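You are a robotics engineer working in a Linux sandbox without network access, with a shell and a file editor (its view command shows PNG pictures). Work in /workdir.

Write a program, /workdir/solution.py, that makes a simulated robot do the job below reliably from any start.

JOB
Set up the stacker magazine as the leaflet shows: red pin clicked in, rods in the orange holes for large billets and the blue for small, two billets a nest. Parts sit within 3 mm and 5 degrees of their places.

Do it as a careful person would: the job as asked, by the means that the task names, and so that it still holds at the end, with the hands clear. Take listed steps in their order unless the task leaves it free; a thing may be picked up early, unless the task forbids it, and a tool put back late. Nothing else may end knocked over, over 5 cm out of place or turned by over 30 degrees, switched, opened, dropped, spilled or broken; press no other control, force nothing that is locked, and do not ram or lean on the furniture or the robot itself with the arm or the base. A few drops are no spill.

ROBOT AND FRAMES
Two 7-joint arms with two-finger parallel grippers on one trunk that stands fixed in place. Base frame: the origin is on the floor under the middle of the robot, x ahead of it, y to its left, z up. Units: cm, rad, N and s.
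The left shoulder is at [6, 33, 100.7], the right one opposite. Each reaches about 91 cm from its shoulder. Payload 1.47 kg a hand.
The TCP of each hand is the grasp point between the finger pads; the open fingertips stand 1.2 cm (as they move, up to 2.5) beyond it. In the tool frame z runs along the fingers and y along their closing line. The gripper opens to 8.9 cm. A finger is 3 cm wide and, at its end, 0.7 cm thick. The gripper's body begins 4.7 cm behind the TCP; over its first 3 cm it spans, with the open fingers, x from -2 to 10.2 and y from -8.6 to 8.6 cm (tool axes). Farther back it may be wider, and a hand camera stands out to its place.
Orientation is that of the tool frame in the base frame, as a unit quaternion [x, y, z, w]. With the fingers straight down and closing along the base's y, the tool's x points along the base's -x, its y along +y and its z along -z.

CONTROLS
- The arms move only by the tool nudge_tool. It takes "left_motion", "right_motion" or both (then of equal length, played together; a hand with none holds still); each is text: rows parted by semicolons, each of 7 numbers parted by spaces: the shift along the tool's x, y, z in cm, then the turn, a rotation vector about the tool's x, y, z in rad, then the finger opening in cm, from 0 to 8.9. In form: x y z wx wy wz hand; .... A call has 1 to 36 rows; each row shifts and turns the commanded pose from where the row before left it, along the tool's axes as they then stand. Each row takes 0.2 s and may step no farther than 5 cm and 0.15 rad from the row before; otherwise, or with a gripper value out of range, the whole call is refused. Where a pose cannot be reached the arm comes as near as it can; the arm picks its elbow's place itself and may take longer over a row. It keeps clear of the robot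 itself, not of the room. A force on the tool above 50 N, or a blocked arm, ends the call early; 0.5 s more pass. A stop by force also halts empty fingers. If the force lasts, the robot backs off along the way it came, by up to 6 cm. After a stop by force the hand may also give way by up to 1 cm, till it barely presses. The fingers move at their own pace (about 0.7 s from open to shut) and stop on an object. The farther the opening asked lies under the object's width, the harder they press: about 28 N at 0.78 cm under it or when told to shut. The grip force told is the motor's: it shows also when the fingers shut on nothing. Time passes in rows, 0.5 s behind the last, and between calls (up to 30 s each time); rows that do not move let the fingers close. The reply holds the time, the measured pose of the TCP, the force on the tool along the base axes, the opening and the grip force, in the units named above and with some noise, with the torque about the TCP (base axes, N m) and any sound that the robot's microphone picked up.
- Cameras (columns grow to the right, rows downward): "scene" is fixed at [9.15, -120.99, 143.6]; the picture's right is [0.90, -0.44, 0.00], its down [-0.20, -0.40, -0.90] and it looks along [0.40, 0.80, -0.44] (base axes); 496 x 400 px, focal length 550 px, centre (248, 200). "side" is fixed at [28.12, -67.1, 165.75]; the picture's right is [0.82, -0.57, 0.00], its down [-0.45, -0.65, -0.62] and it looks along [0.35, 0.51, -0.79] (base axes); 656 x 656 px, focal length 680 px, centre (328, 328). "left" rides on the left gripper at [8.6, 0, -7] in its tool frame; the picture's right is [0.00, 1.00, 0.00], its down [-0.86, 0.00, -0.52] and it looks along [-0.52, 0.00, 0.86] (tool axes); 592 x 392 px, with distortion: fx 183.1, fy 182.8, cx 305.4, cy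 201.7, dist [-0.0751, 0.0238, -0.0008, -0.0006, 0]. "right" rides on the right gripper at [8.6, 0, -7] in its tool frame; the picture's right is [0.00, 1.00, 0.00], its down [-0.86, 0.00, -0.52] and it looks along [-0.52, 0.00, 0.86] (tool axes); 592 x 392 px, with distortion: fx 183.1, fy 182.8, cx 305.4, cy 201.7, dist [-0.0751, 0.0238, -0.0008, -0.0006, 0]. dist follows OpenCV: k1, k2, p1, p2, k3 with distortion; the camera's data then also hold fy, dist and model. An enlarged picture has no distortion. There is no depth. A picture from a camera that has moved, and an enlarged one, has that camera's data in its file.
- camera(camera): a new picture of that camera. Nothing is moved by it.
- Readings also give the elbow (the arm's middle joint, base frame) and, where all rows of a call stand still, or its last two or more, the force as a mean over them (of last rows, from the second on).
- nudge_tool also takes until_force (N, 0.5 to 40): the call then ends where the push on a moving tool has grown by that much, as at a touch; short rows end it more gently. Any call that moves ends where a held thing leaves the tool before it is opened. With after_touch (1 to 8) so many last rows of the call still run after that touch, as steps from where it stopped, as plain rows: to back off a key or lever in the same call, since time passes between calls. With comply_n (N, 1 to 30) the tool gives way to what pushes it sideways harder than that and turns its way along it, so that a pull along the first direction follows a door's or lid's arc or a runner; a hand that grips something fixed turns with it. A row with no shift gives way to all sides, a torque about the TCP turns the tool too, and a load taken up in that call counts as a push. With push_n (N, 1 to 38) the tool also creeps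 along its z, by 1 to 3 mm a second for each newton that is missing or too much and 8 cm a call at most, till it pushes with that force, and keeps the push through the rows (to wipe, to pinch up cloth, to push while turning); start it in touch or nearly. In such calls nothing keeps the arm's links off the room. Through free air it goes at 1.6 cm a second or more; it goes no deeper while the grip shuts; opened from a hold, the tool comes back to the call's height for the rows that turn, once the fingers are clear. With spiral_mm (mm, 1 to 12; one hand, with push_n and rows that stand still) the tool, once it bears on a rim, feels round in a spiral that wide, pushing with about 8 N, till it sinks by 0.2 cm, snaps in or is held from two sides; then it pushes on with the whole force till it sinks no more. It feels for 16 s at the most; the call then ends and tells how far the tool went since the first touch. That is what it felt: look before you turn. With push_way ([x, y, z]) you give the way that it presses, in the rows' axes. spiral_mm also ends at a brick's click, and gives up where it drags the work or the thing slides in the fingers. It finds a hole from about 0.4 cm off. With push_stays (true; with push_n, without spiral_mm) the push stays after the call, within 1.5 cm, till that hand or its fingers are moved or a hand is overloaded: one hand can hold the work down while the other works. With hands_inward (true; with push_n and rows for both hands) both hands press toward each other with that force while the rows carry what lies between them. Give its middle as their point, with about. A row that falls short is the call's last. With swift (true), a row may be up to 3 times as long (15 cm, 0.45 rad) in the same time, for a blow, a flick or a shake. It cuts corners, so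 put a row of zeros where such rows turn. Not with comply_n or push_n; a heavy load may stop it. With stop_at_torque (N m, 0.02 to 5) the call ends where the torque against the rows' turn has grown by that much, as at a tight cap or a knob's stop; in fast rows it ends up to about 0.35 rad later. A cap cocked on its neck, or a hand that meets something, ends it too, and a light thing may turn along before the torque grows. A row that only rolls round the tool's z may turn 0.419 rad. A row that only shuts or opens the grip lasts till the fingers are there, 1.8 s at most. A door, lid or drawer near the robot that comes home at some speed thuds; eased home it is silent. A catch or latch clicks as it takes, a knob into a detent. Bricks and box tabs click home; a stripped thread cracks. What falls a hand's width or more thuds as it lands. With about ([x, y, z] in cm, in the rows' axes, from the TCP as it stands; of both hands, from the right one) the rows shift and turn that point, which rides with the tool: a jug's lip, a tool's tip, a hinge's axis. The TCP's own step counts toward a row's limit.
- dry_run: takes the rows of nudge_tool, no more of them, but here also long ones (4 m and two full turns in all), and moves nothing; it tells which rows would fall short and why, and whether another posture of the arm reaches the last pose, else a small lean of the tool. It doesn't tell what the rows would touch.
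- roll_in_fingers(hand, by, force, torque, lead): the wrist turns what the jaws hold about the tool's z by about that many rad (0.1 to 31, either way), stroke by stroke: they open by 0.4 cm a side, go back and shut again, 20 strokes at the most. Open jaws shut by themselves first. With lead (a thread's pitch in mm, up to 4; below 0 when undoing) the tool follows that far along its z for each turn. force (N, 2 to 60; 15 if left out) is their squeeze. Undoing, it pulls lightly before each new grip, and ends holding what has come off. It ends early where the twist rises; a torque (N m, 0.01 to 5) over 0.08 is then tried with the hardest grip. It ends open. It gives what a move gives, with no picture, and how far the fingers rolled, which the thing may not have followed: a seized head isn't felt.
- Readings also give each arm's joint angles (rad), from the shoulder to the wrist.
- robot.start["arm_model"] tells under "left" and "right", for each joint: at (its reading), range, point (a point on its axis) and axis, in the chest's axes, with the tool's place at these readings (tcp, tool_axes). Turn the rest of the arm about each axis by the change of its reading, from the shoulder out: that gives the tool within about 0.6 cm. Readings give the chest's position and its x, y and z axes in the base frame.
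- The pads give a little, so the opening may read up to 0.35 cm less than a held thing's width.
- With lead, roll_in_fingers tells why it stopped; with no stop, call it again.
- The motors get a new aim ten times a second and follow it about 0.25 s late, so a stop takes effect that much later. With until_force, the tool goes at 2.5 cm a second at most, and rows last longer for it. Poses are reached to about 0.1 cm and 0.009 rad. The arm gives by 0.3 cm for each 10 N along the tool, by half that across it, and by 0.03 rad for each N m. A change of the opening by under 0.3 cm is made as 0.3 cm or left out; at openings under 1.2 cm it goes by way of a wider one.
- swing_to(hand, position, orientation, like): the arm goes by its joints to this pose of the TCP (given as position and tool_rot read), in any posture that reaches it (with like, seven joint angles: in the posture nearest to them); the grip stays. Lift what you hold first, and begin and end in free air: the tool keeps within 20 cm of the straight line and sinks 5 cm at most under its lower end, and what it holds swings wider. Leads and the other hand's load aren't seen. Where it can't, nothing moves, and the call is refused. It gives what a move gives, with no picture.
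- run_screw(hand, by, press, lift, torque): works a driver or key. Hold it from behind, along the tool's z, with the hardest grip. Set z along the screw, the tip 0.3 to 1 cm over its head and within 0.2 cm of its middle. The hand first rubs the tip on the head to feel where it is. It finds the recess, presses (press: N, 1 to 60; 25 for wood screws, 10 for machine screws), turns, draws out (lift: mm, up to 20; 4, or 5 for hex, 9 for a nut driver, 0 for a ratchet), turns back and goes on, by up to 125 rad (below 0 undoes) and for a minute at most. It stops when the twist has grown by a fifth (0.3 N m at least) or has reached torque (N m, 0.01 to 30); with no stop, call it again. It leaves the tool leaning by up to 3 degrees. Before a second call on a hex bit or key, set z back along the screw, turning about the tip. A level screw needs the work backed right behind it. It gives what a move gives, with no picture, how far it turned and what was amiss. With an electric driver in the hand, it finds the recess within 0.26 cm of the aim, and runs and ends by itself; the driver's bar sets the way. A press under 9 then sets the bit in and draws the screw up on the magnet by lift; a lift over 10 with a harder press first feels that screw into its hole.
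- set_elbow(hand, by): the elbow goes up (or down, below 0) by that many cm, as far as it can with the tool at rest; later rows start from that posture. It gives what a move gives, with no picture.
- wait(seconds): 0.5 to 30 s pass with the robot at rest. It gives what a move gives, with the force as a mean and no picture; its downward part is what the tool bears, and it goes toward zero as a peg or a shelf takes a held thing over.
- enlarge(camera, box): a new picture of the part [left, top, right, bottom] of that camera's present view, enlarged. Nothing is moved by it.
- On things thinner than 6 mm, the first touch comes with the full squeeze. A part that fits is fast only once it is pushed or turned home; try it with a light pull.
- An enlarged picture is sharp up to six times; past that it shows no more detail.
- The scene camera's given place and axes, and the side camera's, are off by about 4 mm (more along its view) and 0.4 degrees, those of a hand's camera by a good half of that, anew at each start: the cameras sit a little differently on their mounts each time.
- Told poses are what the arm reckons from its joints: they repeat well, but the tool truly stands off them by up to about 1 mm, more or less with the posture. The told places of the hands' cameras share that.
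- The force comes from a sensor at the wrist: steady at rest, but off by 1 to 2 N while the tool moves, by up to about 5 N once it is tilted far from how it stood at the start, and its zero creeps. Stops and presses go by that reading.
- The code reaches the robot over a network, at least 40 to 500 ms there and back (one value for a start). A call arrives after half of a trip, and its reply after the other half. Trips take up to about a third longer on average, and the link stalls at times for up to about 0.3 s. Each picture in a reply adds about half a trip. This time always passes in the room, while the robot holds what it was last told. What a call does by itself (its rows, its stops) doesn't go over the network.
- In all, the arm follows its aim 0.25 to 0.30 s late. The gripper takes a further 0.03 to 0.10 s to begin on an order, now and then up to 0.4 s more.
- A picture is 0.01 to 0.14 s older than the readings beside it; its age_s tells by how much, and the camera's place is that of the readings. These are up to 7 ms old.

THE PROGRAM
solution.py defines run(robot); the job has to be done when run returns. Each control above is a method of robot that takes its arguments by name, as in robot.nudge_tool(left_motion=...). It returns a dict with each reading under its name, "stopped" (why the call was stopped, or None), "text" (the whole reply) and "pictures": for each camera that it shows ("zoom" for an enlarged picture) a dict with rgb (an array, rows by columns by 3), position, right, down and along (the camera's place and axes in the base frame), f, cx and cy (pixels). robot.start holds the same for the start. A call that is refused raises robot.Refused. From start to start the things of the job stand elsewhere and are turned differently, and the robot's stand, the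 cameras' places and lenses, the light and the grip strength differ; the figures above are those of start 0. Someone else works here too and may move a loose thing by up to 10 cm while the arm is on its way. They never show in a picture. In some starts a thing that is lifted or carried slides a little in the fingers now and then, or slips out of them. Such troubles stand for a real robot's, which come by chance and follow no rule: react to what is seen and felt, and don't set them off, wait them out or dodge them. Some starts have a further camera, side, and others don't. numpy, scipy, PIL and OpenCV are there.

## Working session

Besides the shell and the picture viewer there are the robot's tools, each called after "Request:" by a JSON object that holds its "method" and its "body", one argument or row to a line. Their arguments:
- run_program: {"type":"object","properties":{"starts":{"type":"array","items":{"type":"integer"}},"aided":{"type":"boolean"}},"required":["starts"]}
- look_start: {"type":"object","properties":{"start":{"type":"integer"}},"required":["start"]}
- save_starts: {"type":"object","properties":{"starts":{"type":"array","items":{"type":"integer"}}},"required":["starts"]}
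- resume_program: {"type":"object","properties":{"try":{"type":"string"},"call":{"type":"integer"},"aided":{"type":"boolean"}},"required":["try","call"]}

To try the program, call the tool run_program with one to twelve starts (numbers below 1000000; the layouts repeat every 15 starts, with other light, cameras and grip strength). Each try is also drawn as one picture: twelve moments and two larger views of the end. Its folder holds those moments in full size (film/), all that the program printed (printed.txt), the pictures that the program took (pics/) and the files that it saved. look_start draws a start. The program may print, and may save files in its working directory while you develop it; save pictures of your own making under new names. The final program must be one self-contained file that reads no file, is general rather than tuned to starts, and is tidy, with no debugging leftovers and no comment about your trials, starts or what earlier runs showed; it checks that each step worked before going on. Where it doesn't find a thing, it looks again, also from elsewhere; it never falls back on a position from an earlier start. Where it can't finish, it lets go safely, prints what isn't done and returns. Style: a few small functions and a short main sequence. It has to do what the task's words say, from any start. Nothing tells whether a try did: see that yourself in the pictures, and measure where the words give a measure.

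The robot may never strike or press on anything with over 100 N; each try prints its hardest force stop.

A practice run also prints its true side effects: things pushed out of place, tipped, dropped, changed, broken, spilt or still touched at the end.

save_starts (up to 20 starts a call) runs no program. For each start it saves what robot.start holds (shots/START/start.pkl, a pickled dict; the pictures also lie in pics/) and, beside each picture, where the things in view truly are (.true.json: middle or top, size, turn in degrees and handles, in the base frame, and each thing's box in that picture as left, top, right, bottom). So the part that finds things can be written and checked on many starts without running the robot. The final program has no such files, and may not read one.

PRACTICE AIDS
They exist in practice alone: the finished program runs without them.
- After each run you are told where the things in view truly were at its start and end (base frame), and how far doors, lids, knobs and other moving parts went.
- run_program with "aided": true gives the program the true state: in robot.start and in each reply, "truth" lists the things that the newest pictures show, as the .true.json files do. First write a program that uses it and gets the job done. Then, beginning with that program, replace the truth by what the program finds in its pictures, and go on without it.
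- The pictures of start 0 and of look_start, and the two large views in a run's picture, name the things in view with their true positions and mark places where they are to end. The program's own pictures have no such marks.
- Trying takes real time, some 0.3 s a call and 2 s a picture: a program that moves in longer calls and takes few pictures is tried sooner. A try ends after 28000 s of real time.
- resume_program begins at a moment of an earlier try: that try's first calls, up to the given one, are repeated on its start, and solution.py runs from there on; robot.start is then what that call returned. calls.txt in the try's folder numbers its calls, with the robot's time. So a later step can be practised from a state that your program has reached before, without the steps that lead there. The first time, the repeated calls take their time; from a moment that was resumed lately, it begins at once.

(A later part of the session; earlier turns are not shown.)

Request:
{"method": "run_program", "body": {
  "starts": [200,201,202,203,204,205,206,207,208,209,210,211],
  "aided": false
}}

```text
start 200: the program ran to its end; ended at 748 s after 468 calls; force stops 0; side effects: none; picture: runs/030_start200/film.png
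truly, at the start (base frame, cm): guide rod middle [63.1, 33.6, 78.9], turned -90.0 degrees; guide rod middle [63.1, 29.0, 78.9], turned -90.0 degrees; guide rod middle [63.1, 24.4, 78.9], turned -90.0 degrees; guide rod middle [67.7, 33.6, 78.9], turned -90.0 degrees; guide rod middle [67.7, 29.0, 78.9], turned -90.0 degrees; guide rod middle [67.7, 24.4, 78.9], turned -90.0 degrees; guide rod middle [72.3, 33.6, 78.9], turned -90.0 degrees; guide rod middle [72.3, 29.0, 78.9], turned -90.0 degrees; guide rod middle [72.3, 24.4, 78.9], turned -90.0 degrees; guide rod middle [76.9, 33.6, 78.9], turned -90.0 degrees; guide rod middle [76.9, 29.0, 78.9], turned -90.0 degrees; guide rod middle [76.9, 24.4, 78.9], turned -90.0 degrees; large billet middle [69.2, -43.9, 76.0], turned -52.0 degrees; small billet middle [58.2, -37.0, 76.0], turned -14.0 degrees; large billet middle [58.7, -18.6, 76.0], turned -57.0 degrees; large billet middle [84.1, -29.2, 76.0], turned -123.0 degrees
truly, at the end (base frame, cm): guide rod middle [75.3, -15.0, 79.7], turned -117.0 degrees; guide rod middle [72.0, -11.7, 79.7], turned -120.0 degrees; guide rod middle [72.0, -18.3, 79.7], turned -119.0 degrees; guide rod middle [73.8, -5.3, 79.7], turned -90.0 degrees; guide rod middle [70.2, -1.7, 79.7], turned -82.0 degrees; guide rod middle [68.7, -15.0, 79.7], turned -121.0 degrees; guide rod middle [72.0, 4.7, 79.7], turned -105.0 degrees; guide rod middle [73.8, -1.8, 79.7], turned -112.0 degrees; guide rod middle [70.2, -5.3, 79.7], turned -83.0 degrees; guide rod middle [75.3, 8.0, 79.7], turned -105.0 degrees; guide rod middle [72.0, 11.3, 79.7], turned -101.0 degrees; guide rod middle [68.7, 8.0, 79.7], turned -101.0 degrees; large billet middle [71.9, -15.0, 79.2], turned 7.0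 degrees; small billet middle [72.0, -3.6, 83.2], turned -10.0 degrees; large billet middle [71.8, 8.2, 79.2], turned -32.0 degrees; large billet middle [72.0, 8.0, 83.2], turned -79.0 degrees

start 201: the program ran to its end; ended at 794 s after 533 calls; force stops 0; side effects: none; picture: runs/030_start201/film.png
truly, at the start (base frame, cm): guide rod middle [63.1, 33.6, 78.9], turned -90.0 degrees; guide rod middle [63.1, 29.0, 78.9], turned -90.0 degrees; guide rod middle [63.1, 24.4, 78.9], turned -90.0 degrees; guide rod middle [67.7, 33.6, 78.9], turned -90.0 degrees; guide rod middle [67.7, 29.0, 78.9], turned -90.0 degrees; guide rod middle [67.7, 24.4, 78.9], turned -90.0 degrees; guide rod middle [72.3, 33.6, 78.9], turned -90.0 degrees; guide rod middle [72.3, 29.0, 78.9], turned -90.0 degrees; guide rod middle [72.3, 24.4, 78.9], turned -90.0 degrees; guide rod middle [76.9, 33.6, 78.9], turned -90.0 degrees; guide rod middle [76.9, 29.0, 78.9], turned -90.0 degrees; guide rod middle [76.9, 24.4, 78.9], turned -90.0 degrees; large billet middle [58.0, -39.0, 76.0], turned -158.0 degrees; small billet middle [70.0, -52.6, 76.0], turned 138.0 degrees; large billet middle [77.0, -39.4, 76.0], turned 51.0 degrees; large billet middle [58.1, -54.2, 76.0], turned 42.0 degrees
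truly, at the end (base frame, cm): guide rod middle [70.2, -5.3, 79.7], turned -80.0 degrees; guide rod middle [75.3, -15.0, 79.7], turned -119.0 degrees; guide rod middle [72.0, -18.3, 79.7], turned -120.0 degrees; guide rod middle [73.8, -1.8, 79.7], turned -116.0 degrees; guide rod middle [72.0, -11.7, 79.7], turned -120.0 degrees; guide rod middle [68.7, -15.0, 79.7], turned -120.0 degrees; guide rod middle [72.0, 4.6, 79.7], turned -105.0 degrees; guide rod middle [73.8, -5.3, 79.7], turned -89.0 degrees; guide rod middle [70.2, -1.8, 79.7], turned -79.0 degrees; guide rod middle [75.3, 8.0, 79.7], turned -102.0 degrees; guide rod middle [72.0, 11.3, 79.7], turned -99.0 degrees; guide rod middle [68.7, 8.0, 79.7], turned -103.0 degrees; large billet middle [71.8, -15.2, 79.2], turned -100.0 degrees; small billet middle [72.0, -3.4, 79.2], turned 148.0 degrees; large billet middle [72.1, 8.0, 83.2], turned 92.0 degrees; large billet middle [72.2, 7.9, 79.2], turned 100.0 degrees
Looking again: a pin has been moved
Looking again: a large billet was lost in lifting
Looking again: no small billet is in reach
Looking again: no small billet is in reach
Looking again: no small billet is in reach

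start 202: the program ran to its end; ended at 786 s after 501 calls; force stops 0; side effects: none; picture: runs/030_start202/film.png
truly, at the start (base frame, cm): guide rod middle [63.1, 48.6, 78.9], turned -90.0 degrees; guide rod middle [63.1, 44.0, 78.9], turned -90.0 degrees; guide rod middle [63.1, 39.4, 78.9], turned -90.0 degrees; guide rod middle [67.7, 48.6, 78.9], turned -90.0 degrees; guide rod middle [67.7, 44.0, 78.9], turned -90.0 degrees; guide rod middle [67.7, 39.4, 78.9], turned -90.0 degrees; guide rod middle [72.3, 48.6, 78.9], turned -90.0 degrees; guide rod middle [72.3, 44.0, 78.9], turned -90.0 degrees; guide rod middle [72.3, 39.4, 78.9], turned -90.0 degrees; guide rod middle [76.9, 48.6, 78.9], turned -90.0 degrees; guide rod middle [76.9, 44.0, 78.9], turned -90.0 degrees; guide rod middle [76.9, 39.4, 78.9], turned -90.0 degrees; large billet middle [79.2, -39.2, 76.0], turned 87.0 degrees; small billet middle [63.2, -22.8, 76.0], turned 29.0 degrees; large billet middle [68.0, -14.0, 76.0], turned -47.0 degrees; large billet middle [54.9, 12.4, 76.0], turned -15.0 degrees
truly, at the end (base frame, cm): guide rod middle [70.2, 13.2, 79.7], turned -82.0 degrees; guide rod middle [72.0, 3.3, 79.7], turned -104.0 degrees; guide rod middle [68.7, 0.0, 79.7], turned -125.0 degrees; guide rod middle [68.7, 23.0, 79.7], turned -89.0 degrees; guide rod middle [70.2, 9.7, 79.7], turned -83.0 degrees; guide rod middle [72.0, -3.4, 79.7], turned -127.0 degrees; guide rod middle [72.0, 26.3, 79.7], turned -87.0 degrees; guide rod middle [73.8, 13.2, 79.7], turned -101.0 degrees; guide rod middle [75.3, -0.1, 79.7], turned -121.0 degrees; guide rod middle [75.3, 23.0, 79.7], turned -92.0 degrees; guide rod middle [72.0, 19.7, 79.7],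 turned -100.0 degrees; guide rod middle [73.8, 9.7, 79.7], turned -98.0 degrees; large billet middle [71.9, 0.0, 83.2], turned 140.0 degrees; small billet middle [71.9, 11.5, 79.2], turned 80.0 degrees; large billet middle [72.0, 23.1, 79.2], turned -56.0 degrees; large billet middle [72.0, -0.1, 79.2], turned -11.0 degrees
Looking again: a large billet has been moved

start 203: the program ran to its end; ended at 769 s after 522 calls; force stops 0; side effects: none; picture: runs/030_start203/film.png
truly, at the start (base frame, cm): guide rod middle [63.1, 18.6, 78.9], turned -90.0 degrees; guide rod middle [63.1, 14.0, 78.9], turned -90.0 degrees; guide rod middle [63.1, 9.4, 78.9], turned -90.0 degrees; guide rod middle [67.7, 18.6, 78.9], turned -90.0 degrees; guide rod middle [67.7, 14.0, 78.9], turned -90.0 degrees; guide rod middle [67.7, 9.4, 78.9], turned -90.0 degrees; guide rod middle [72.3, 18.6, 78.9], turned -90.0 degrees; guide rod middle [72.3, 14.0, 78.9], turned -90.0 degrees; guide rod middle [72.3, 9.4, 78.9], turned -90.0 degrees; guide rod middle [76.9, 18.6, 78.9], turned -90.0 degrees; guide rod middle [76.9, 14.0, 78.9], turned -90.0 degrees; guide rod middle [76.9, 9.4, 78.9], turned -90.0 degrees; large billet middle [75.1, -53.4, 76.0], turned 14.0 degrees; small billet middle [65.8, -61.5, 76.0], turned -157.0 degrees; large billet middle [91.2, -44.9, 76.0], turned -176.0 degrees; large billet middle [61.2, -49.5, 76.0], turned 27.0 degrees
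truly, at the end (base frame, cm): guide rod middle [72.0, -33.3, 79.7], turned -126.0 degrees; guide rod middle [72.0, -26.7, 79.7], turned -126.0 degrees; guide rod middle [75.3, -30.0, 79.7], turned -143.0 degrees; guide rod middle [68.7, -30.0, 79.7], turned -127.0 degrees; guide rod middle [70.2, -20.3, 79.7], turned -105.0 degrees; guide rod middle [73.8, -20.3, 79.7], turned -23.0 degrees; guide rod middle [72.0, -10.4, 79.7], turned -113.0 degrees; guide rod middle [70.2, -16.8, 79.7], turned -105.0 degrees; guide rod middle [73.8, -16.8, 79.7], turned -89.0 degrees; guide rod middle [75.3, -7.0, 79.7], turned -112.0 degrees; guide rod middle [72.0, -3.7, 79.7], turned -111.0 degrees; guide rod middle [68.7, -7.0, 79.7], turned -114.0 degrees; large billet middle [72.2, -30.0, 79.2], turned 77.0 degrees; small billet middle [72.1, -18.6, 83.2], turned -123.0 degrees; large billet middle [71.9, -30.0, 83.2], turned -124.0 degrees; large billet middle [72.1, -7.0, 83.2], turned 87.0 degrees
Looking again: the fingers missed a small billet

start 204: the program ran to its end; ended at 911 s after 558 calls; force stops 0; side effects: none; picture: runs/030_start204/film.png
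truly, at the start (base frame, cm): guide rod middle [63.1, 28.6, 78.9], turned -90.0 degrees; guide rod middle [63.1, 24.0, 78.9], turned -90.0 degrees; guide rod middle [63.1, 19.4, 78.9], turned -90.0 degrees; guide rod middle [67.7, 28.6, 78.9], turned -90.0 degrees; guide rod middle [67.7, 24.0, 78.9], turned -90.0 degrees; guide rod middle [67.7, 19.4, 78.9], turned -90.0 degrees; guide rod middle [72.3, 28.6, 78.9], turned -90.0 degrees; guide rod middle [72.3, 24.0, 78.9], turned -90.0 degrees; guide rod middle [72.3, 19.4, 78.9], turned -90.0 degrees; guide rod middle [76.9, 28.6, 78.9], turned -90.0 degrees; guide rod middle [76.9, 24.0, 78.9], turned -90.0 degrees; guide rod middle [76.9, 19.4, 78.9], turned -90.0 degrees; large billet middle [75.9, -41.3, 76.0], turned 119.0 degrees; small billet middle [77.7, -59.9, 76.0], turned 115.0 degrees; large billet middle [55.6, -35.3, 76.0], turned 175.0 degrees; large billet middle [85.3, -40.3, 76.0], turned 75.0 degrees
truly, at the end (base frame, cm): guide rod middle [75.3, -20.0, 79.7], turned -120.0 degrees; guide rod middle [72.0, -16.7, 79.7], turned -121.0 degrees; guide rod middle [72.0, -23.4, 79.7], turned -116.0 degrees; guide rod middle [73.8, -10.3, 79.7], turned -90.0 degrees; guide rod middle [70.2, -10.3, 79.7], turned -86.0 degrees; guide rod middle [68.7, -20.0, 79.7], turned -111.0 degrees; guide rod middle [72.0, -0.4, 79.7], turned -111.0 degrees; guide rod middle [73.8, -6.8, 79.7], turned -112.0 degrees; guide rod middle [70.2, -6.7, 79.7], turned -82.0 degrees; guide rod middle [75.4, 3.0, 79.7], turned -105.0 degrees; guide rod middle [72.0, 6.3, 79.7], turned -105.0 degrees; guide rod middle [68.7, 3.0, 79.7], turned -104.0 degrees; large billet middle [71.8, 2.8, 79.2], turned 166.0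 degrees; small billet middle [72.0, -8.5, 79.2], turned 141.0 degrees; large billet middle [72.0, 2.9, 83.2], turned -143.0 degrees; large billet middle [72.1, -20.2, 79.2], turned 126.0 degrees
Looking again: a small billet was lost in lifting
Looking again: a small billet was lost in lifting
Looking again: a small billet has been moved

start 205: the program ran to its end; ended at 720 s after 471 calls; force stops 0; side effects: none; picture: runs/030_start205/film.png
truly, at the start (base frame, cm): guide rod middle [63.1, 28.6, 78.9], turned -90.0 degrees; guide rod middle [63.1, 24.0, 78.9], turned -90.0 degrees; guide rod middle [63.1, 19.4, 78.9], turned -90.0 degrees; guide rod middle [67.7, 28.6, 78.9], turned -90.0 degrees; guide rod middle [67.7, 24.0, 78.9], turned -90.0 degrees; guide rod middle [67.7, 19.4, 78.9], turned -90.0 degrees; guide rod middle [72.3, 28.6, 78.9], turned -90.0 degrees; guide rod middle [72.3, 24.0, 78.9], turned -90.0 degrees; guide rod middle [72.3, 19.4, 78.9], turned -90.0 degrees; guide rod middle [76.9, 28.6, 78.9], turned -90.0 degrees; guide rod middle [76.9, 24.0, 78.9], turned -90.0 degrees; guide rod middle [76.9, 19.4, 78.9], turned -90.0 degrees; large billet middle [56.6, -20.0, 76.0], turned -178.0 degrees; small billet middle [76.1, -52.7, 76.0], turned 62.0 degrees; large billet middle [83.9, -41.2, 76.0], turned 2.0 degrees; large billet middle [61.9, -56.4, 76.0], turned 105.0 degrees
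truly, at the end (base frame, cm): guide rod middle [73.8, -10.3, 79.7], turned -90.0 degrees; guide rod middle [75.3, -20.0, 79.7], turned -122.0 degrees; guide rod middle [72.0, -23.4, 79.7], turned -112.0 degrees; guide rod middle [70.2, -6.7, 79.7], turned -83.0 degrees; guide rod middle [72.0, -16.7, 79.7], turned -93.0 degrees; guide rod middle [68.7, -20.0, 79.7], turned -109.0 degrees; guide rod middle [72.0, -0.4, 79.7], turned -114.0 degrees; guide rod middle [73.8, -6.8, 79.7], turned -113.0 degrees; guide rod middle [70.2, -10.3, 79.7], turned -79.0 degrees; guide rod middle [75.3, 2.9, 79.7], turned -104.0 degrees; guide rod middle [72.0, 6.3, 79.7], turned -105.0 degrees; guide rod middle [68.7, 3.0, 79.7], turned -105.0 degrees; large billet middle [71.9, 3.0, 83.2], turned -148.0 degrees; small billet middle [72.0, -8.6, 79.2], turned 71.0 degrees; large billet middle [72.0, -20.1, 83.2], turned 56.0 degrees; large billet middle [72.0, -20.1, 79.2], turned 169.0 degrees

start 206: the program ran to its end; ended at 860 s after 574 calls; force stops 0; side effects: none; picture: runs/030_start206/film.png
truly, at the start (base frame, cm): guide rod middle [63.1, 28.6, 78.9], turned -90.0 degrees; guide rod middle [63.1, 24.0, 78.9], turned -90.0 degrees; guide rod middle [63.1, 19.4, 78.9], turned -90.0 degrees; guide rod middle [67.7, 28.6, 78.9], turned -90.0 degrees; guide rod middle [67.7, 24.0, 78.9], turned -90.0 degrees; guide rod middle [67.7, 19.4, 78.9], turned -90.0 degrees; guide rod middle [72.3, 28.6, 78.9], turned -90.0 degrees; guide rod middle [72.3, 24.0, 78.9], turned -90.0 degrees; guide rod middle [72.3, 19.4, 78.9], turned -90.0 degrees; guide rod middle [76.9, 28.6, 78.9], turned -90.0 degrees; guide rod middle [76.9, 24.0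, 78.9], turned -90.0 degrees; guide rod middle [76.9, 19.4, 78.9], turned -90.0 degrees; large billet middle [72.1, -35.2, 76.0], turned 87.0 degrees; small billet middle [58.6, -44.5, 76.0], turned 9.0 degrees; large billet middle [61.2, -52.8, 76.0], turned 70.0 degrees; large billet middle [84.6, -54.4, 76.0], turned -79.0 degrees
truly, at the end (base frame, cm): guide rod middle [73.8, -10.3, 79.7], turned -89.0 degrees; guide rod middle [75.3, -20.0, 79.7], turned -112.0 degrees; guide rod middle [72.0, -23.3, 79.7], turned -127.0 degrees; guide rod middle [70.2, -6.8, 79.7], turned -82.0 degrees; guide rod middle [72.0, -16.7, 79.7], turned -97.0 degrees; guide rod middle [68.7, -20.0, 79.7], turned -112.0 degrees; guide rod middle [72.0, 6.3, 79.7], turned -102.0 degrees; guide rod middle [73.8, -6.7, 79.7], turned -112.0 degrees; guide rod middle [70.2, -10.3, 79.7], turned -90.0 degrees; guide rod middle [75.3, 3.0, 79.7], turned -105.0 degrees; guide rod middle [72.0, -0.4, 79.7], turned -113.0 degrees; guide rod middle [68.7, 3.0, 79.7], turned -105.0 degrees; large billet middle [72.1, 3.0, 79.2], turned 131.0 degrees; small billet middle [72.1, -8.5, 83.2], turned 25.0 degrees; large billet middle [72.2, -20.1, 79.2], turned 141.0 degrees; large billet middle [72.0, -19.9, 83.2], turned -17.0 degrees
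Looking again: a pin has been moved
Looking again: a small billet was lost in lifting

start 207: the program ran to its end; ended at 737 s after 465 calls; force stops 0; side effects: none; picture: runs/030_start207/film.png
truly, at the start (base frame, cm): guide rod middle [63.1, 38.6, 78.9], turned -90.0 degrees; guide rod middle [63.1, 34.0, 78.9], turned -90.0 degrees; guide rod middle [63.1, 29.4, 78.9], turned -90.0 degrees; guide rod middle [67.7, 38.6, 78.9], turned -90.0 degrees; guide rod middle [67.7, 34.0, 78.9], turned -90.0 degrees; guide rod middle [67.7, 29.4, 78.9], turned -90.0 degrees; guide rod middle [72.3, 38.6, 78.9], turned -90.0 degrees; guide rod middle [72.3, 34.0, 78.9], turned -90.0 degrees; guide rod middle [72.3, 29.4, 78.9], turned -90.0 degrees; guide rod middle [76.9, 38.6, 78.9], turned -90.0 degrees; guide rod middle [76.9, 34.0, 78.9], turned -90.0 degrees; guide rod middle [76.9, 29.4, 78.9], turned -90.0 degrees; large billet middle [74.4, -36.6, 76.0], turned -109.0 degrees; small billet middle [88.6, -27.0, 76.0], turned -49.0 degrees; large billet middle [86.2, -3.5, 76.0], turned 138.0 degrees; large billet middle [49.5, -30.3, 76.0], turned 94.0 degrees
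truly, at the end (base frame, cm): guide rod middle [70.2, 3.3, 79.7], turned -82.0 degrees; guide rod middle [75.3, -10.0, 79.7], turned -121.0 degrees; guide rod middle [68.7, -10.0, 79.7], turned -124.0 degrees; guide rod middle [73.8, -0.3, 79.7], turned -82.0 degrees; guide rod middle [72.0, -6.7, 79.7], turned -113.0 degrees; guide rod middle [72.0, -13.4, 79.7], turned -127.0 degrees; guide rod middle [72.0, 16.3, 79.7], turned -97.0 degrees; guide rod middle [73.8, 3.2, 79.7], turned -103.0 degrees; guide rod middle [70.2, -0.3, 79.7], turned -90.0 degrees; guide rod middle [75.3, 13.0, 79.7], turned -97.0 degrees; guide rod middle [72.0, 9.6, 79.7], turned -105.0 degrees; guide rod middle [68.7, 13.0, 79.7], turned -101.0 degrees; large billet middle [72.0, 13.0, 83.2], turned -64.0 degrees; small billet middle [72.1, 1.4, 83.2], turned -57.0 degrees; large billet middle [71.9, -10.0, 83.2], turned 168.0 degrees; large billet middle [71.8, -10.1, 79.2], turned 101.0 degrees

start 208: the program ran to its end; ended at 834 s after 540 calls; force stops 0; side effects: none; picture: runs/030_start208/film.png
truly, at the start (base frame, cm): guide rod middle [63.1, 23.6, 78.9], turned -90.0 degrees; guide rod middle [63.1, 19.0, 78.9], turned -90.0 degrees; guide rod middle [63.1, 14.4, 78.9], turned -90.0 degrees; guide rod middle [67.7, 23.6, 78.9], turned -90.0 degrees; guide rod middle [67.7, 19.0, 78.9], turned -90.0 degrees; guide rod middle [67.7, 14.4, 78.9], turned -90.0 degrees; guide rod middle [72.3, 23.6, 78.9], turned -90.0 degrees; guide rod middle [72.3, 19.0, 78.9], turned -90.0 degrees; guide rod middle [72.3, 14.4, 78.9], turned -90.0 degrees; guide rod middle [76.9, 23.6, 78.9], turned -90.0 degrees; guide rod middle [76.9, 19.0, 78.9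], turned -90.0 degrees; guide rod middle [76.9, 14.4, 78.9], turned -90.0 degrees; large billet middle [84.3, -42.8, 76.0], turned -78.0 degrees; small billet middle [56.2, -21.8, 76.0], turned 51.0 degrees; large billet middle [56.2, -40.1, 76.0], turned 173.0 degrees; large billet middle [71.7, -42.8, 76.0], turned 121.0 degrees
truly, at the end (base frame, cm): guide rod middle [72.0, -21.7, 79.7], turned -120.0 degrees; guide rod middle [72.0, -28.4, 79.7], turned -120.0 degrees; guide rod middle [75.3, -25.1, 79.7], turned -142.0 degrees; guide rod middle [70.2, -11.8, 79.7], turned -97.0 degrees; guide rod middle [68.6, -25.0, 79.7], turned -120.0 degrees; guide rod middle [73.8, -15.3, 79.7], turned -30.0 degrees; guide rod middle [72.0, -5.4, 79.7], turned -112.0 degrees; guide rod middle [73.8, -11.8, 79.7], turned -113.0 degrees; guide rod middle [70.2, -15.3, 79.7], turned -79.0 degrees; guide rod middle [75.3, -2.1, 79.7], turned -113.0 degrees; guide rod middle [72.0, 1.3, 79.7], turned -102.0 degrees; guide rod middle [68.7, -2.0, 79.7], turned -108.0 degrees; large billet middle [71.9, -1.9, 79.2], turned -24.0 degrees; small billet middle [72.0, -13.6, 83.2], turned 34.0 degrees; large billet middle [72.1, -25.2, 79.2], turned -134.0 degrees; large billet middle [72.1, -2.0, 83.2], turned 172.0 degrees
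Looking again: a rod does not sit in its place

start 209: the program ran to its end; ended at 737 s after 470 calls; force stops 0; side effects: none; picture: runs/030_start209/film.png
truly, at the start (base frame, cm): guide rod middle [63.1, 33.6, 78.9], turned -90.0 degrees; guide rod middle [63.1, 29.0, 78.9], turned -90.0 degrees; guide rod middle [63.1, 24.4, 78.9], turned -90.0 degrees; guide rod middle [67.7, 33.6, 78.9], turned -90.0 degrees; guide rod middle [67.7, 29.0, 78.9], turned -90.0 degrees; guide rod middle [67.7, 24.4, 78.9], turned -90.0 degrees; guide rod middle [72.3, 33.6, 78.9], turned -90.0 degrees; guide rod middle [72.3, 29.0, 78.9], turned -90.0 degrees; guide rod middle [72.3, 24.4, 78.9], turned -90.0 degrees; guide rod middle [76.9, 33.6, 78.9], turned -90.0 degrees; guide rod middle [76.9, 29.0, 78.9], turned -90.0 degrees; guide rod middle [76.9, 24.4, 78.9], turned -90.0 degrees; large billet middle [61.4, -28.6, 76.0], turned 88.0 degrees; small billet middle [53.0, -35.5, 76.0], turned 5.0 degrees; large billet middle [67.5, -38.2, 76.0], turned -89.0 degrees; large billet middle [71.3, -47.5, 76.0], turned 111.0 degrees
truly, at the end (base frame, cm): guide rod middle [70.2, -1.8, 79.7], turned -82.0 degrees; guide rod middle [75.3, -15.0, 79.7], turned -124.0 degrees; guide rod middle [72.0, -18.4, 79.7], turned -120.0 degrees; guide rod middle [73.8, -5.3, 79.7], turned -90.0 degrees; guide rod middle [72.0, -11.7, 79.7], turned -110.0 degrees; guide rod middle [68.6, -15.0, 79.7], turned -121.0 degrees; guide rod middle [72.0, 4.6, 79.7], turned -105.0 degrees; guide rod middle [73.8, -1.7, 79.7], turned -112.0 degrees; guide rod middle [70.2, -5.3, 79.7], turned -82.0 degrees; guide rod middle [75.3, 7.9, 79.7], turned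 -105.0 degrees; guide rod middle [72.0, 11.3, 79.7], turned -97.0 degrees; guide rod middle [68.6, 8.0, 79.7], turned -105.0 degrees; large billet middle [71.8, 8.0, 79.2], turned 121.0 degrees; small billet middle [72.0, -3.5, 83.2], turned 9.0 degrees; large billet middle [72.0, -15.0, 83.2], turned -35.0 degrees; large billet middle [71.9, 8.0, 83.2], turned 169.0 degrees

start 210: the program ran to its end; ended at 794 s after 483 calls; force stops 0; side effects: none; picture: runs/030_start210/film.png
truly, at the start (base frame, cm): guide rod middle [63.1, 28.6, 78.9], turned -90.0 degrees; guide rod middle [63.1, 24.0, 78.9], turned -90.0 degrees; guide rod middle [63.1, 19.4, 78.9], turned -90.0 degrees; guide rod middle [67.7, 28.6, 78.9], turned -90.0 degrees; guide rod middle [67.7, 24.0, 78.9], turned -90.0 degrees; guide rod middle [67.7, 19.4, 78.9], turned -90.0 degrees; guide rod middle [72.3, 28.6, 78.9], turned -90.0 degrees; guide rod middle [72.3, 24.0, 78.9], turned -90.0 degrees; guide rod middle [72.3, 19.4, 78.9], turned -90.0 degrees; guide rod middle [76.9, 28.6, 78.9], turned -90.0 degrees; guide rod middle [76.9, 24.0, 78.9], turned -90.0 degrees; guide rod middle [76.9, 19.4, 78.9], turned -90.0 degrees; large billet middle [67.5, -35.6, 76.0], turned -75.0 degrees; small billet middle [64.2, -55.1, 76.0], turned -129.0 degrees; large billet middle [84.5, -39.7, 76.0], turned -73.0 degrees; large billet middle [54.8, -40.1, 76.0], turned 82.0 degrees
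truly, at the end (base frame, cm): guide rod middle [73.8, -10.3, 79.7], turned -89.0 degrees; guide rod middle [75.3, -20.0, 79.7], turned -111.0 degrees; guide rod middle [72.0, -23.3, 79.7], turned -114.0 degrees; guide rod middle [70.2, -6.8, 79.7], turned -82.0 degrees; guide rod middle [72.0, -16.7, 79.7], turned -90.0 degrees; guide rod middle [68.7, -20.0, 79.7], turned -113.0 degrees; guide rod middle [72.0, 6.3, 79.7], turned -104.0 degrees; guide rod middle [73.8, -6.7, 79.7], turned -113.0 degrees; guide rod middle [70.2, -10.3, 79.7], turned -83.0 degrees; guide rod middle [75.3, 3.0, 79.7], turned -105.0 degrees; guide rod middle [72.0, -0.3, 79.7], turned -105.0 degrees; guide rod middle [68.7, 3.0, 79.7], turned -105.0 degrees; large billet middle [72.1, -19.9, 79.2], turned -30.0 degrees; small billet middle [72.0, -8.5, 79.2], turned -93.0 degrees; large billet middle [71.9, -20.1, 83.2], turned -20.0 degrees; large billet middle [72.0, 3.0, 79.2], turned 134.0 degrees
Looking again: a pin has been moved

start 211: the program ran to its end; ended at 734 s after 499 calls; force stops 0; side effects: none; picture: runs/030_start211/film.png
truly, at the start (base frame, cm): guide rod middle [63.1, 28.6, 78.9], turned -90.0 degrees; guide rod middle [63.1, 24.0, 78.9], turned -90.0 degrees; guide rod middle [63.1, 19.4, 78.9], turned -90.0 degrees; guide rod middle [67.7, 28.6, 78.9], turned -90.0 degrees; guide rod middle [67.7, 24.0, 78.9], turned -90.0 degrees; guide rod middle [67.7, 19.4, 78.9], turned -90.0 degrees; guide rod middle [72.3, 28.6, 78.9], turned -90.0 degrees; guide rod middle [72.3, 24.0, 78.9], turned -90.0 degrees; guide rod middle [72.3, 19.4, 78.9], turned -90.0 degrees; guide rod middle [76.9, 28.6, 78.9], turned -90.0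 degrees; guide rod middle [76.9, 24.0, 78.9], turned -90.0 degrees; guide rod middle [76.9, 19.4, 78.9], turned -90.0 degrees; large billet middle [83.4, -45.8, 76.0], turned 48.0 degrees; small billet middle [72.1, -52.2, 76.0], turned 49.0 degrees; large billet middle [55.2, -19.1, 76.0], turned -25.0 degrees; large billet middle [69.0, -42.0, 76.0], turned -150.0 degrees
truly, at the end (base frame, cm): guide rod middle [73.8, -10.3, 79.7], turned -90.0 degrees; guide rod middle [72.0, -16.7, 79.7], turned -119.0 degrees; guide rod middle [75.3, -20.0, 79.7], turned -125.0 degrees; guide rod middle [70.2, -6.8, 79.7], turned -82.0 degrees; guide rod middle [72.0, -23.3, 79.7], turned -112.0 degrees; guide rod middle [68.7, -20.0, 79.7], turned -112.0 degrees; guide rod middle [72.0, -0.3, 79.7], turned -113.0 degrees; guide rod middle [73.8, -6.7, 79.7], turned -112.0 degrees; guide rod middle [70.2, -10.3, 79.7], turned -82.0 degrees; guide rod middle [75.4, 3.0, 79.7], turned -105.0 degrees; guide rod middle [72.0, 6.3, 79.7], turned -105.0 degrees; guide rod middle [68.7, 3.0, 79.7], turned -104.0 degrees; large billet middle [71.9, 2.9, 83.2], turned 102.0 degrees; small billet middle [71.9, -8.4, 79.2], turned 60.0 degrees; large billet middle [72.0, -20.1, 79.2], turned 9.0 degrees; large billet middle [71.9, 3.0, 79.2], turned -107.0 degrees
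```

```bash
cd /workdir && ls runs/030_start201 runs/030_start201/film | head -40; head -c 1500 runs/030_start201/calls.txt; for s in 200 201 202 203 204 205 206 207 208 209 210 211; do echo $s $(grep -c -i snap runs/030_start$s/calls.txt) $(grep -c -i thud runs/030_start$s/calls.txt); done
```

```text
runs/030_start201:
calls.txt
film
film.png
pics
printed.txt
solution.py

runs/030_start201/film:
00_0s.png
01_23s.png
02_67s.png
03_91s.png
04_147s.png
05_185s.png
06_258s.png
07_321s.png
08_446s.png
09_550s.png
10_717s.png
11_794s.png
1 3.5 s swing_to
2 5.9 s swing_to
3 8.0 s swing_to
4 8.1 s enlarge
5 10.6 s swing_to
6 12.0 s swing_to
7 13.2 s swing_to
8 13.3 s enlarge
9 17.1 s swing_to
10 19.2 s swing_to
11 19.3 s enlarge
12 21.1 s swing_to
13 22.7 s swing_to
14 22.8 s enlarge
15 24.4 s swing_to
16 26.2 s swing_to
17 26.3 s enlarge
18 29.4 s nudge_tool
19 32.0 s swing_to
20 34.4 s swing_to
21 36.2 s swing_to
22 36.3 s enlarge
23 38.8 s swing_to
24 40.4 s swing_to
25 40.5 s enlarge
26 42.1 s swing_to
27 43.9 s swing_to
28 44.0 s enlarge
29 47.0 s nudge_tool
30 49.0 s swing_to
31 49.0 s enlarge
32 50.7 s swing_to
33 50.8 s enlarge
34 52.6 s swing_to
35 54.0 s swing_to
36 55.4 s swing_to
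37 55.4 s enlarge
38 57.2 s swing_to
39 57.3 s enlarge
40 67.0 s swing_to
41 68.5 s swing_to
42 70.0 s nudge_tool
43 70.1 s enlarge
44 72.2 s swing_to
45 73.3 s swing_to
46 74.7 s swing_to
47 75.8 s swing_to
48 76.6 s nudge_tool
49 76.7 s enlarge
50 78.8 s swing_to
51 80.1 s swing_to
52 81.4 s swing_to
53 82.8 s swing_to
54 83.6 s nudge_tool
55 83.7 s enlarge
56 85.4 s nudge_tool
57 87.5 s swing_to
58 91.2 s swing_to
59 91.3 s enlarge
60 96.8 s nudge_tool
61 96.8 s enlarge
62 98.8 s nudge_tool
63 99.9 s nudge_tool
64 103.1 s swing_to
65 104.3 s nudge_tool
66 104.3 s enlarge
67 106.8 s swing_to
68 106.8 s enlarge
69 109.4 s swing_to
70 110.6 s swing_to
71 112.6 s swing_to
72 112.7 s enlarge
73 114.5 s swing_to
74 114.6 s enlarge
75 126.8 s swing_to
76 130.3 s swing_to
77 130.4 s enlarge
78 139.2 s swing_to
79 144.1 s nudge_t200 0 0
201 0 0
202 0 0
203 0 0
204 0 0
205 0 0
206 0 0
207 0 0
208 0 0
209 0 0
210 0 0
211 0 0
```

View /workdir/runs/030_start201/film.png

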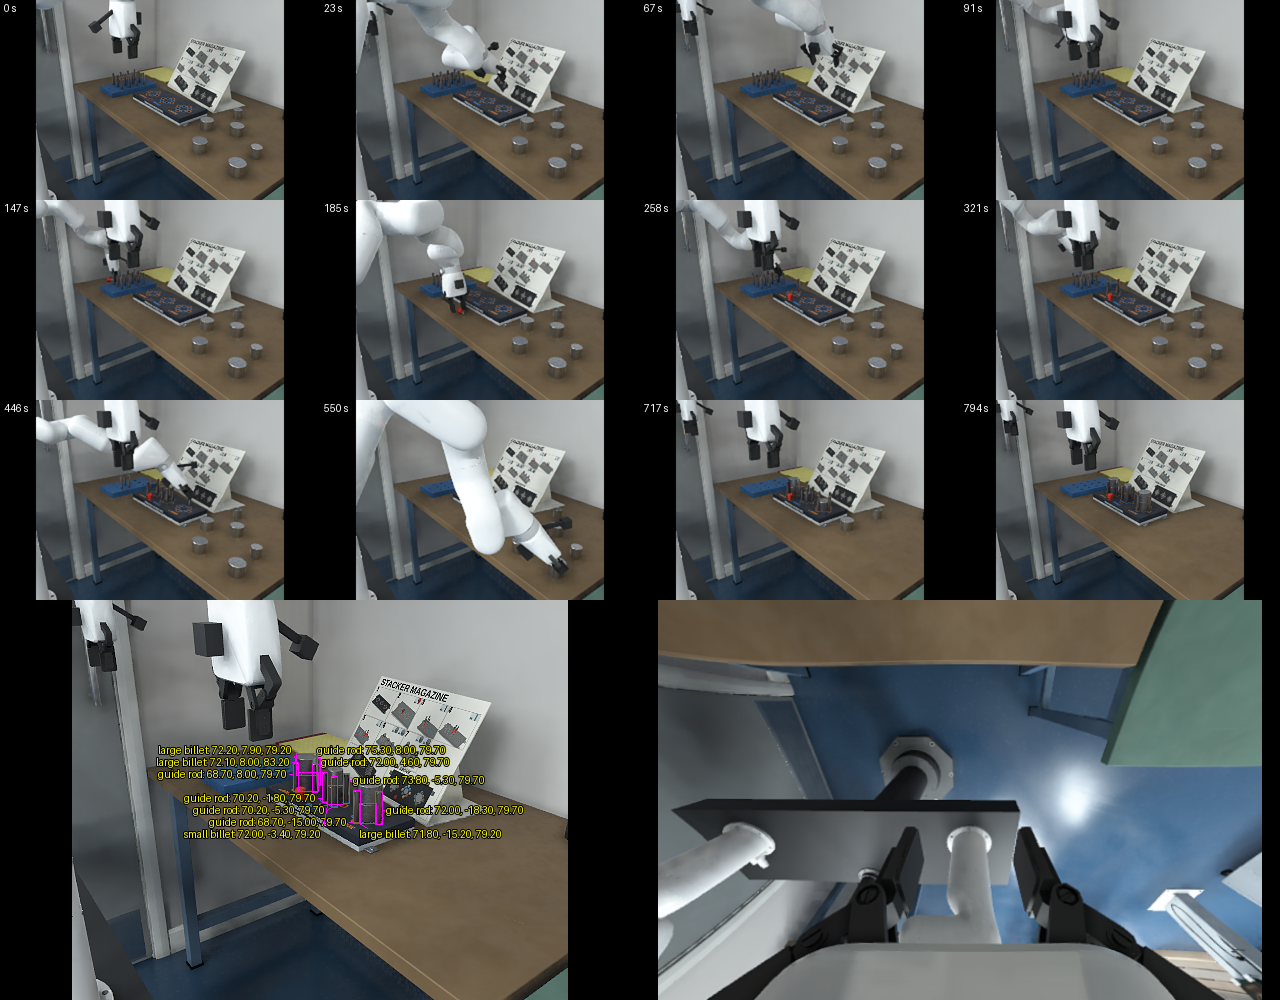

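```bash
cd /workdir && python - <<'E'
from PIL import Image, ImageDraw
import glob
ims=[]
for s in range(200,212):
    f=sorted(glob.glob(f'runs/030_start{s}/film/*.png'))[-1]
    im=Image.open(f).convert('RGB'); print(im.size,end=' ')
    ims.append((s,im))
W,H=ims[0][1].size
out=Image.new('RGB',(4*420,3*330))
for i,(s,im) in enumerate(ims):
    c=im.crop((int(W*.22),int(H*.22),int(W*.92),int(H*.9))).resize((420,330),Image.LANCZOS)
    ImageDraw.Draw(c).text((4,4),str(s),fill=(255,255,0))
    out.paste(c,((i%4)*420,(i//4)*330))
out.save('tmp/ends030.png')
E
ls runs/030_start201/pics | tail -50 | tr '\n' ' '; sed -n 395,480p runs/030_start201/calls.txt | tr '\n' ';'
```

```text
(640, 400) (640, 400) (640, 400) (640, 400) (640, 400) (640, 400) (640, 400) (640, 400) (640, 400) (640, 400) (640, 400) (640, 400) 487_zoom.json 487_zoom.png 492_zoom.json 492_zoom.png 494_zoom.json 494_zoom.png 498_zoom.json 498_zoom.png 500_zoom.json 500_zoom.png 502_zoom.json 502_zoom.png 504_zoom.json 504_zoom.png 508_zoom.json 508_zoom.png 510_zoom.json 510_zoom.png 512_zoom.json 512_zoom.png 514_zoom.json 514_zoom.png 518_zoom.json 518_zoom.png 520_zoom.json 520_zoom.png 525_zoom.json 525_zoom.png 527_zoom.json 527_zoom.png 535_zoom.json 535_zoom.png 540_zoom.json 540_zoom.png 545_zoom.json 545_zoom.png 547_zoom.json 547_zoom.png 554_zoom.json 554_zoom.png 559_zoom.json 559_zoom.png 563_zoom.json 563_zoom.png 568_zoom.json 568_zoom.png 574_zoom.json 574_zoom.png 581_zoom.json 581_zoom.png 395 610.4 s swing_to;396 611.2 s nudge_tool;397 611.3 s enlarge;398 612.5 s nudge_tool;399 615.6 s nudge_tool;400 616.6 s nudge_tool;401 617.8 s nudge_tool;402 617.9 s enlarge;403 620.6 s swing_to;404 621.6 s nudge_tool;405 621.7 s enlarge;406 626.3 s nudge_tool;407 626.4 s enlarge;408 628.8 s nudge_tool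;409 629.8 s nudge_tool;410 631.5 s nudge_tool;411 632.6 s nudge_tool;412 634.8 s swing_to;413 636.7 s nudge_tool;414 636.8 s enlarge;415 639.2 s swing_to;416 639.3 s enlarge;417 641.9 s swing_to;418 643.1 s swing_to;419 644.5 s swing_to;420 645.9 s nudge_tool;421 646.0 s enlarge;422 647.7 s swing_to;423 647.7 s enlarge;424 651.2 s swing_to;425 653.5 s swing_to;426 653.6 s enlarge;427 658.2 s nudge_tool;428 658.3 s enlarge;429 660.7 s nudge_tool;430 661.7 s nudge_tool;431 663.5 s nudge_tool;432 664.8 s swing_to;433 666.0 s swing_to;434 666.9 s nudge_tool;435 666.9 s enlarge;436 668.2 s nudge_tool;437 671.0 s nudge_tool;438 672.0 s nudge_tool;439 673.1 s nudge_tool;440 673.2 s enlarge;441 674.5 s nudge_tool;442 676.2 s swing_to;443 677.4 s nudge_tool;444 677.5 s enlarge;445 680.0 s swing_to;446 680.0 s enlarge;447 682.6 s swing_to;448 684.0 s swing_to;449 685.2 s swing_to;450 685.3 s enlarge;451 687.0 s swing_to;452 687.0 s enlarge;453 690.1 s swing_to;454 690.2 s enlarge;455 691.9 s swing_to;456 692.0 s enlarge;457 693.9 s swing_to;458 695.2 s swing_to;459 696.4 s swing_to;460 696.5 s enlarge;461 698.9 s swing_to;462 699.0 s enlarge;463 702.6 s swing_to;464 702.6 s enlarge;465 704.3 s swing_to;466 704.4 s enlarge;467 706.9 s swing_to;468 708.2 s swing_to;469 710.2 s swing_to;470 710.3 s enlarge;471 712.7 s swing_to;472 712.8 s enlarge;473 716.5 s swing_to;474 718.3 s swing_to;475 720.3 s swing_to;476 720.4 s enlarge;477 724.7 s nudge_tool;478 724.8 s enlarge;479 727.2 s nudge_tool;480 728.4 s nudge_tool;
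```

View /workdir/tmp/ends030.png

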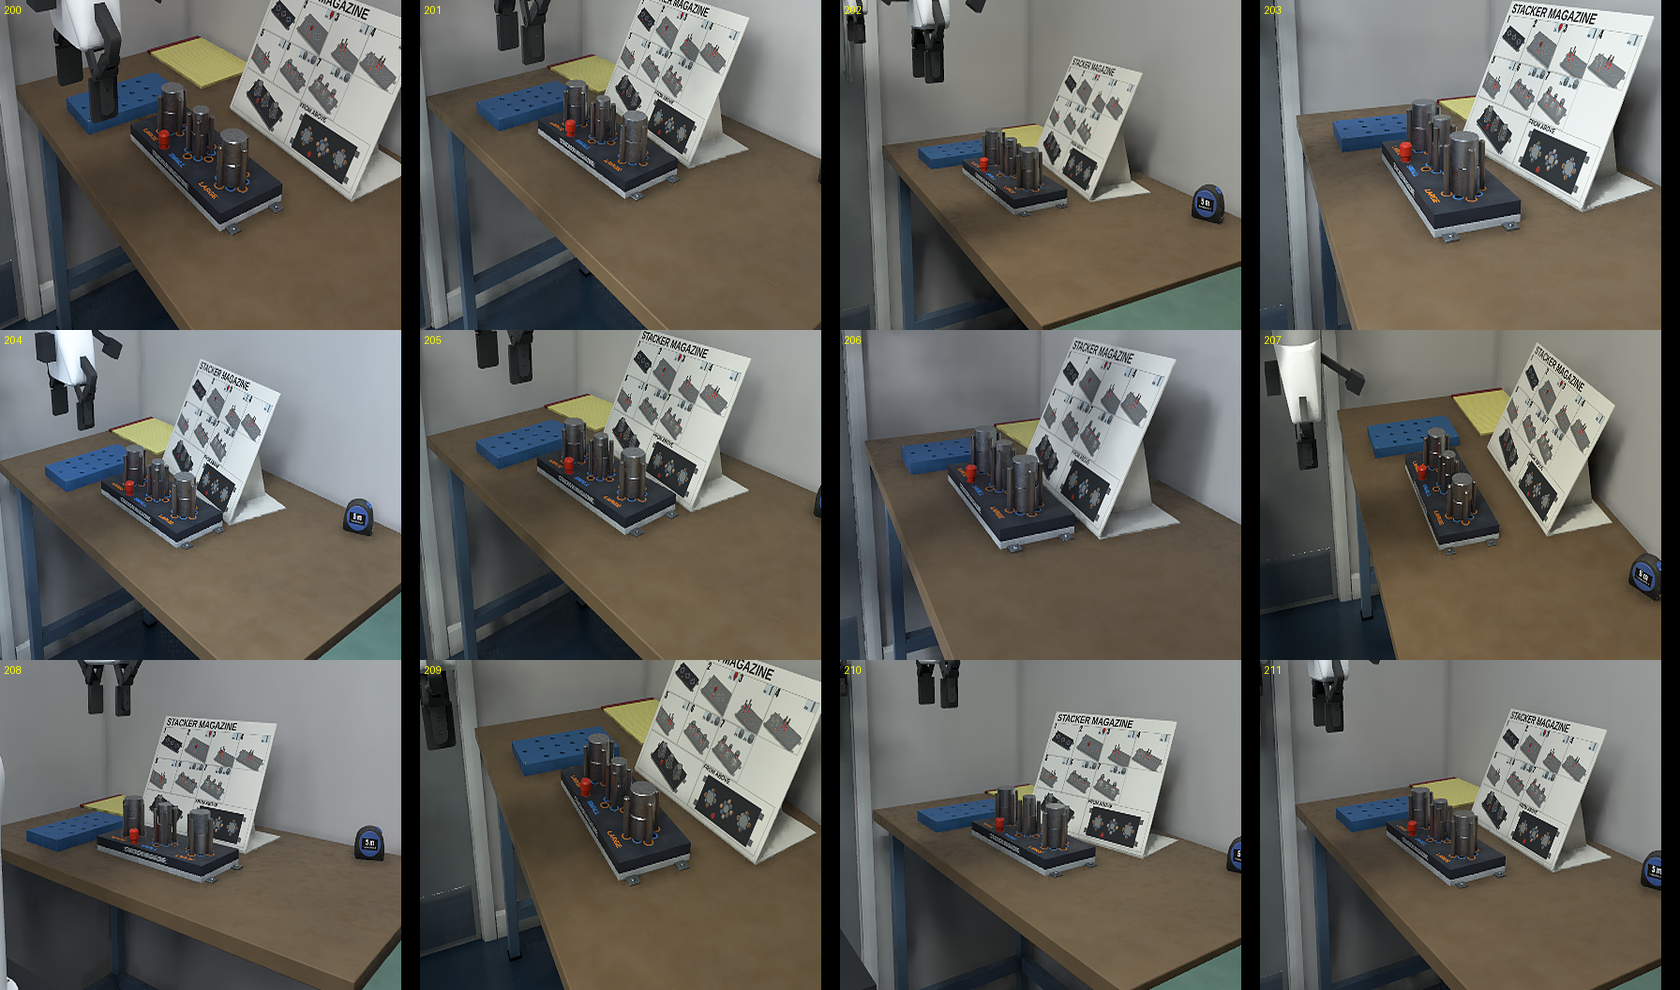

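```bash
cd /workdir && ls runs/030_start201/pics | grep png | tr '\n' ' ' | cut -c900-2000; python - <<'E'
from PIL import Image
out=Image.new('RGB',(1280,800))
for i,n in enumerate(['09_550s','10_717s']):
    out.paste(Image.open(f'runs/030_start201/film/{n}.png'),(640*i,0))
for i,n in enumerate(['512','525']):
    im=Image.open(f'runs/030_start201/pics/{n}_zoom.png'); print(im.size); im.thumbnail((640,400)); out.paste(im,(640*i,400))
out.save('tmp/a.png')
E
cat runs/030_start201/pics/525_zoom.json
```

```text
347_zoom.png 351_zoom.png 353_zoom.png 360_zoom.png 367_zoom.png 371_zoom.png 373_zoom.png 380_zoom.png 387_zoom.png 395_zoom.png 397_zoom.png 405_zoom.png 410_zoom.png 414_zoom.png 416_zoom.png 424_zoom.png 429_zoom.png 433_zoom.png 435_zoom.png 443_zoom.png 448_zoom.png 451_zoom.png 453_zoom.png 460_zoom.png 462_zoom.png 468_zoom.png 470_zoom.png 473_zoom.png 475_zoom.png 482_zoom.png 487_zoom.png 492_zoom.png 494_zoom.png 498_zoom.png 500_zoom.png 502_zoom.png 504_zoom.png 508_zoom.png 510_zoom.png 512_zoom.png 514_zoom.png 518_zoom.png 520_zoom.png 525_zoom.png 527_zoom.png 535_zoom.png 540_zoom.png 545_zoom.png 547_zoom.png 554_zoom.png 559_zoom.png 563_zoom.png 568_zoom.png 574_zoom.png 581_zoom.png 
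(592, 393)
(592, 393)
{"position": [88.24, -30.28, 102.11], "right": [0.1309, -0.9913, 0.0023], "down": [-0.9377, -0.1246, -0.3242], "along": [0.3216, 0.0403, -0.946], "f": 339.2, "cx": 296.1, "cy": 199.1, "age_s": 0.02}
```

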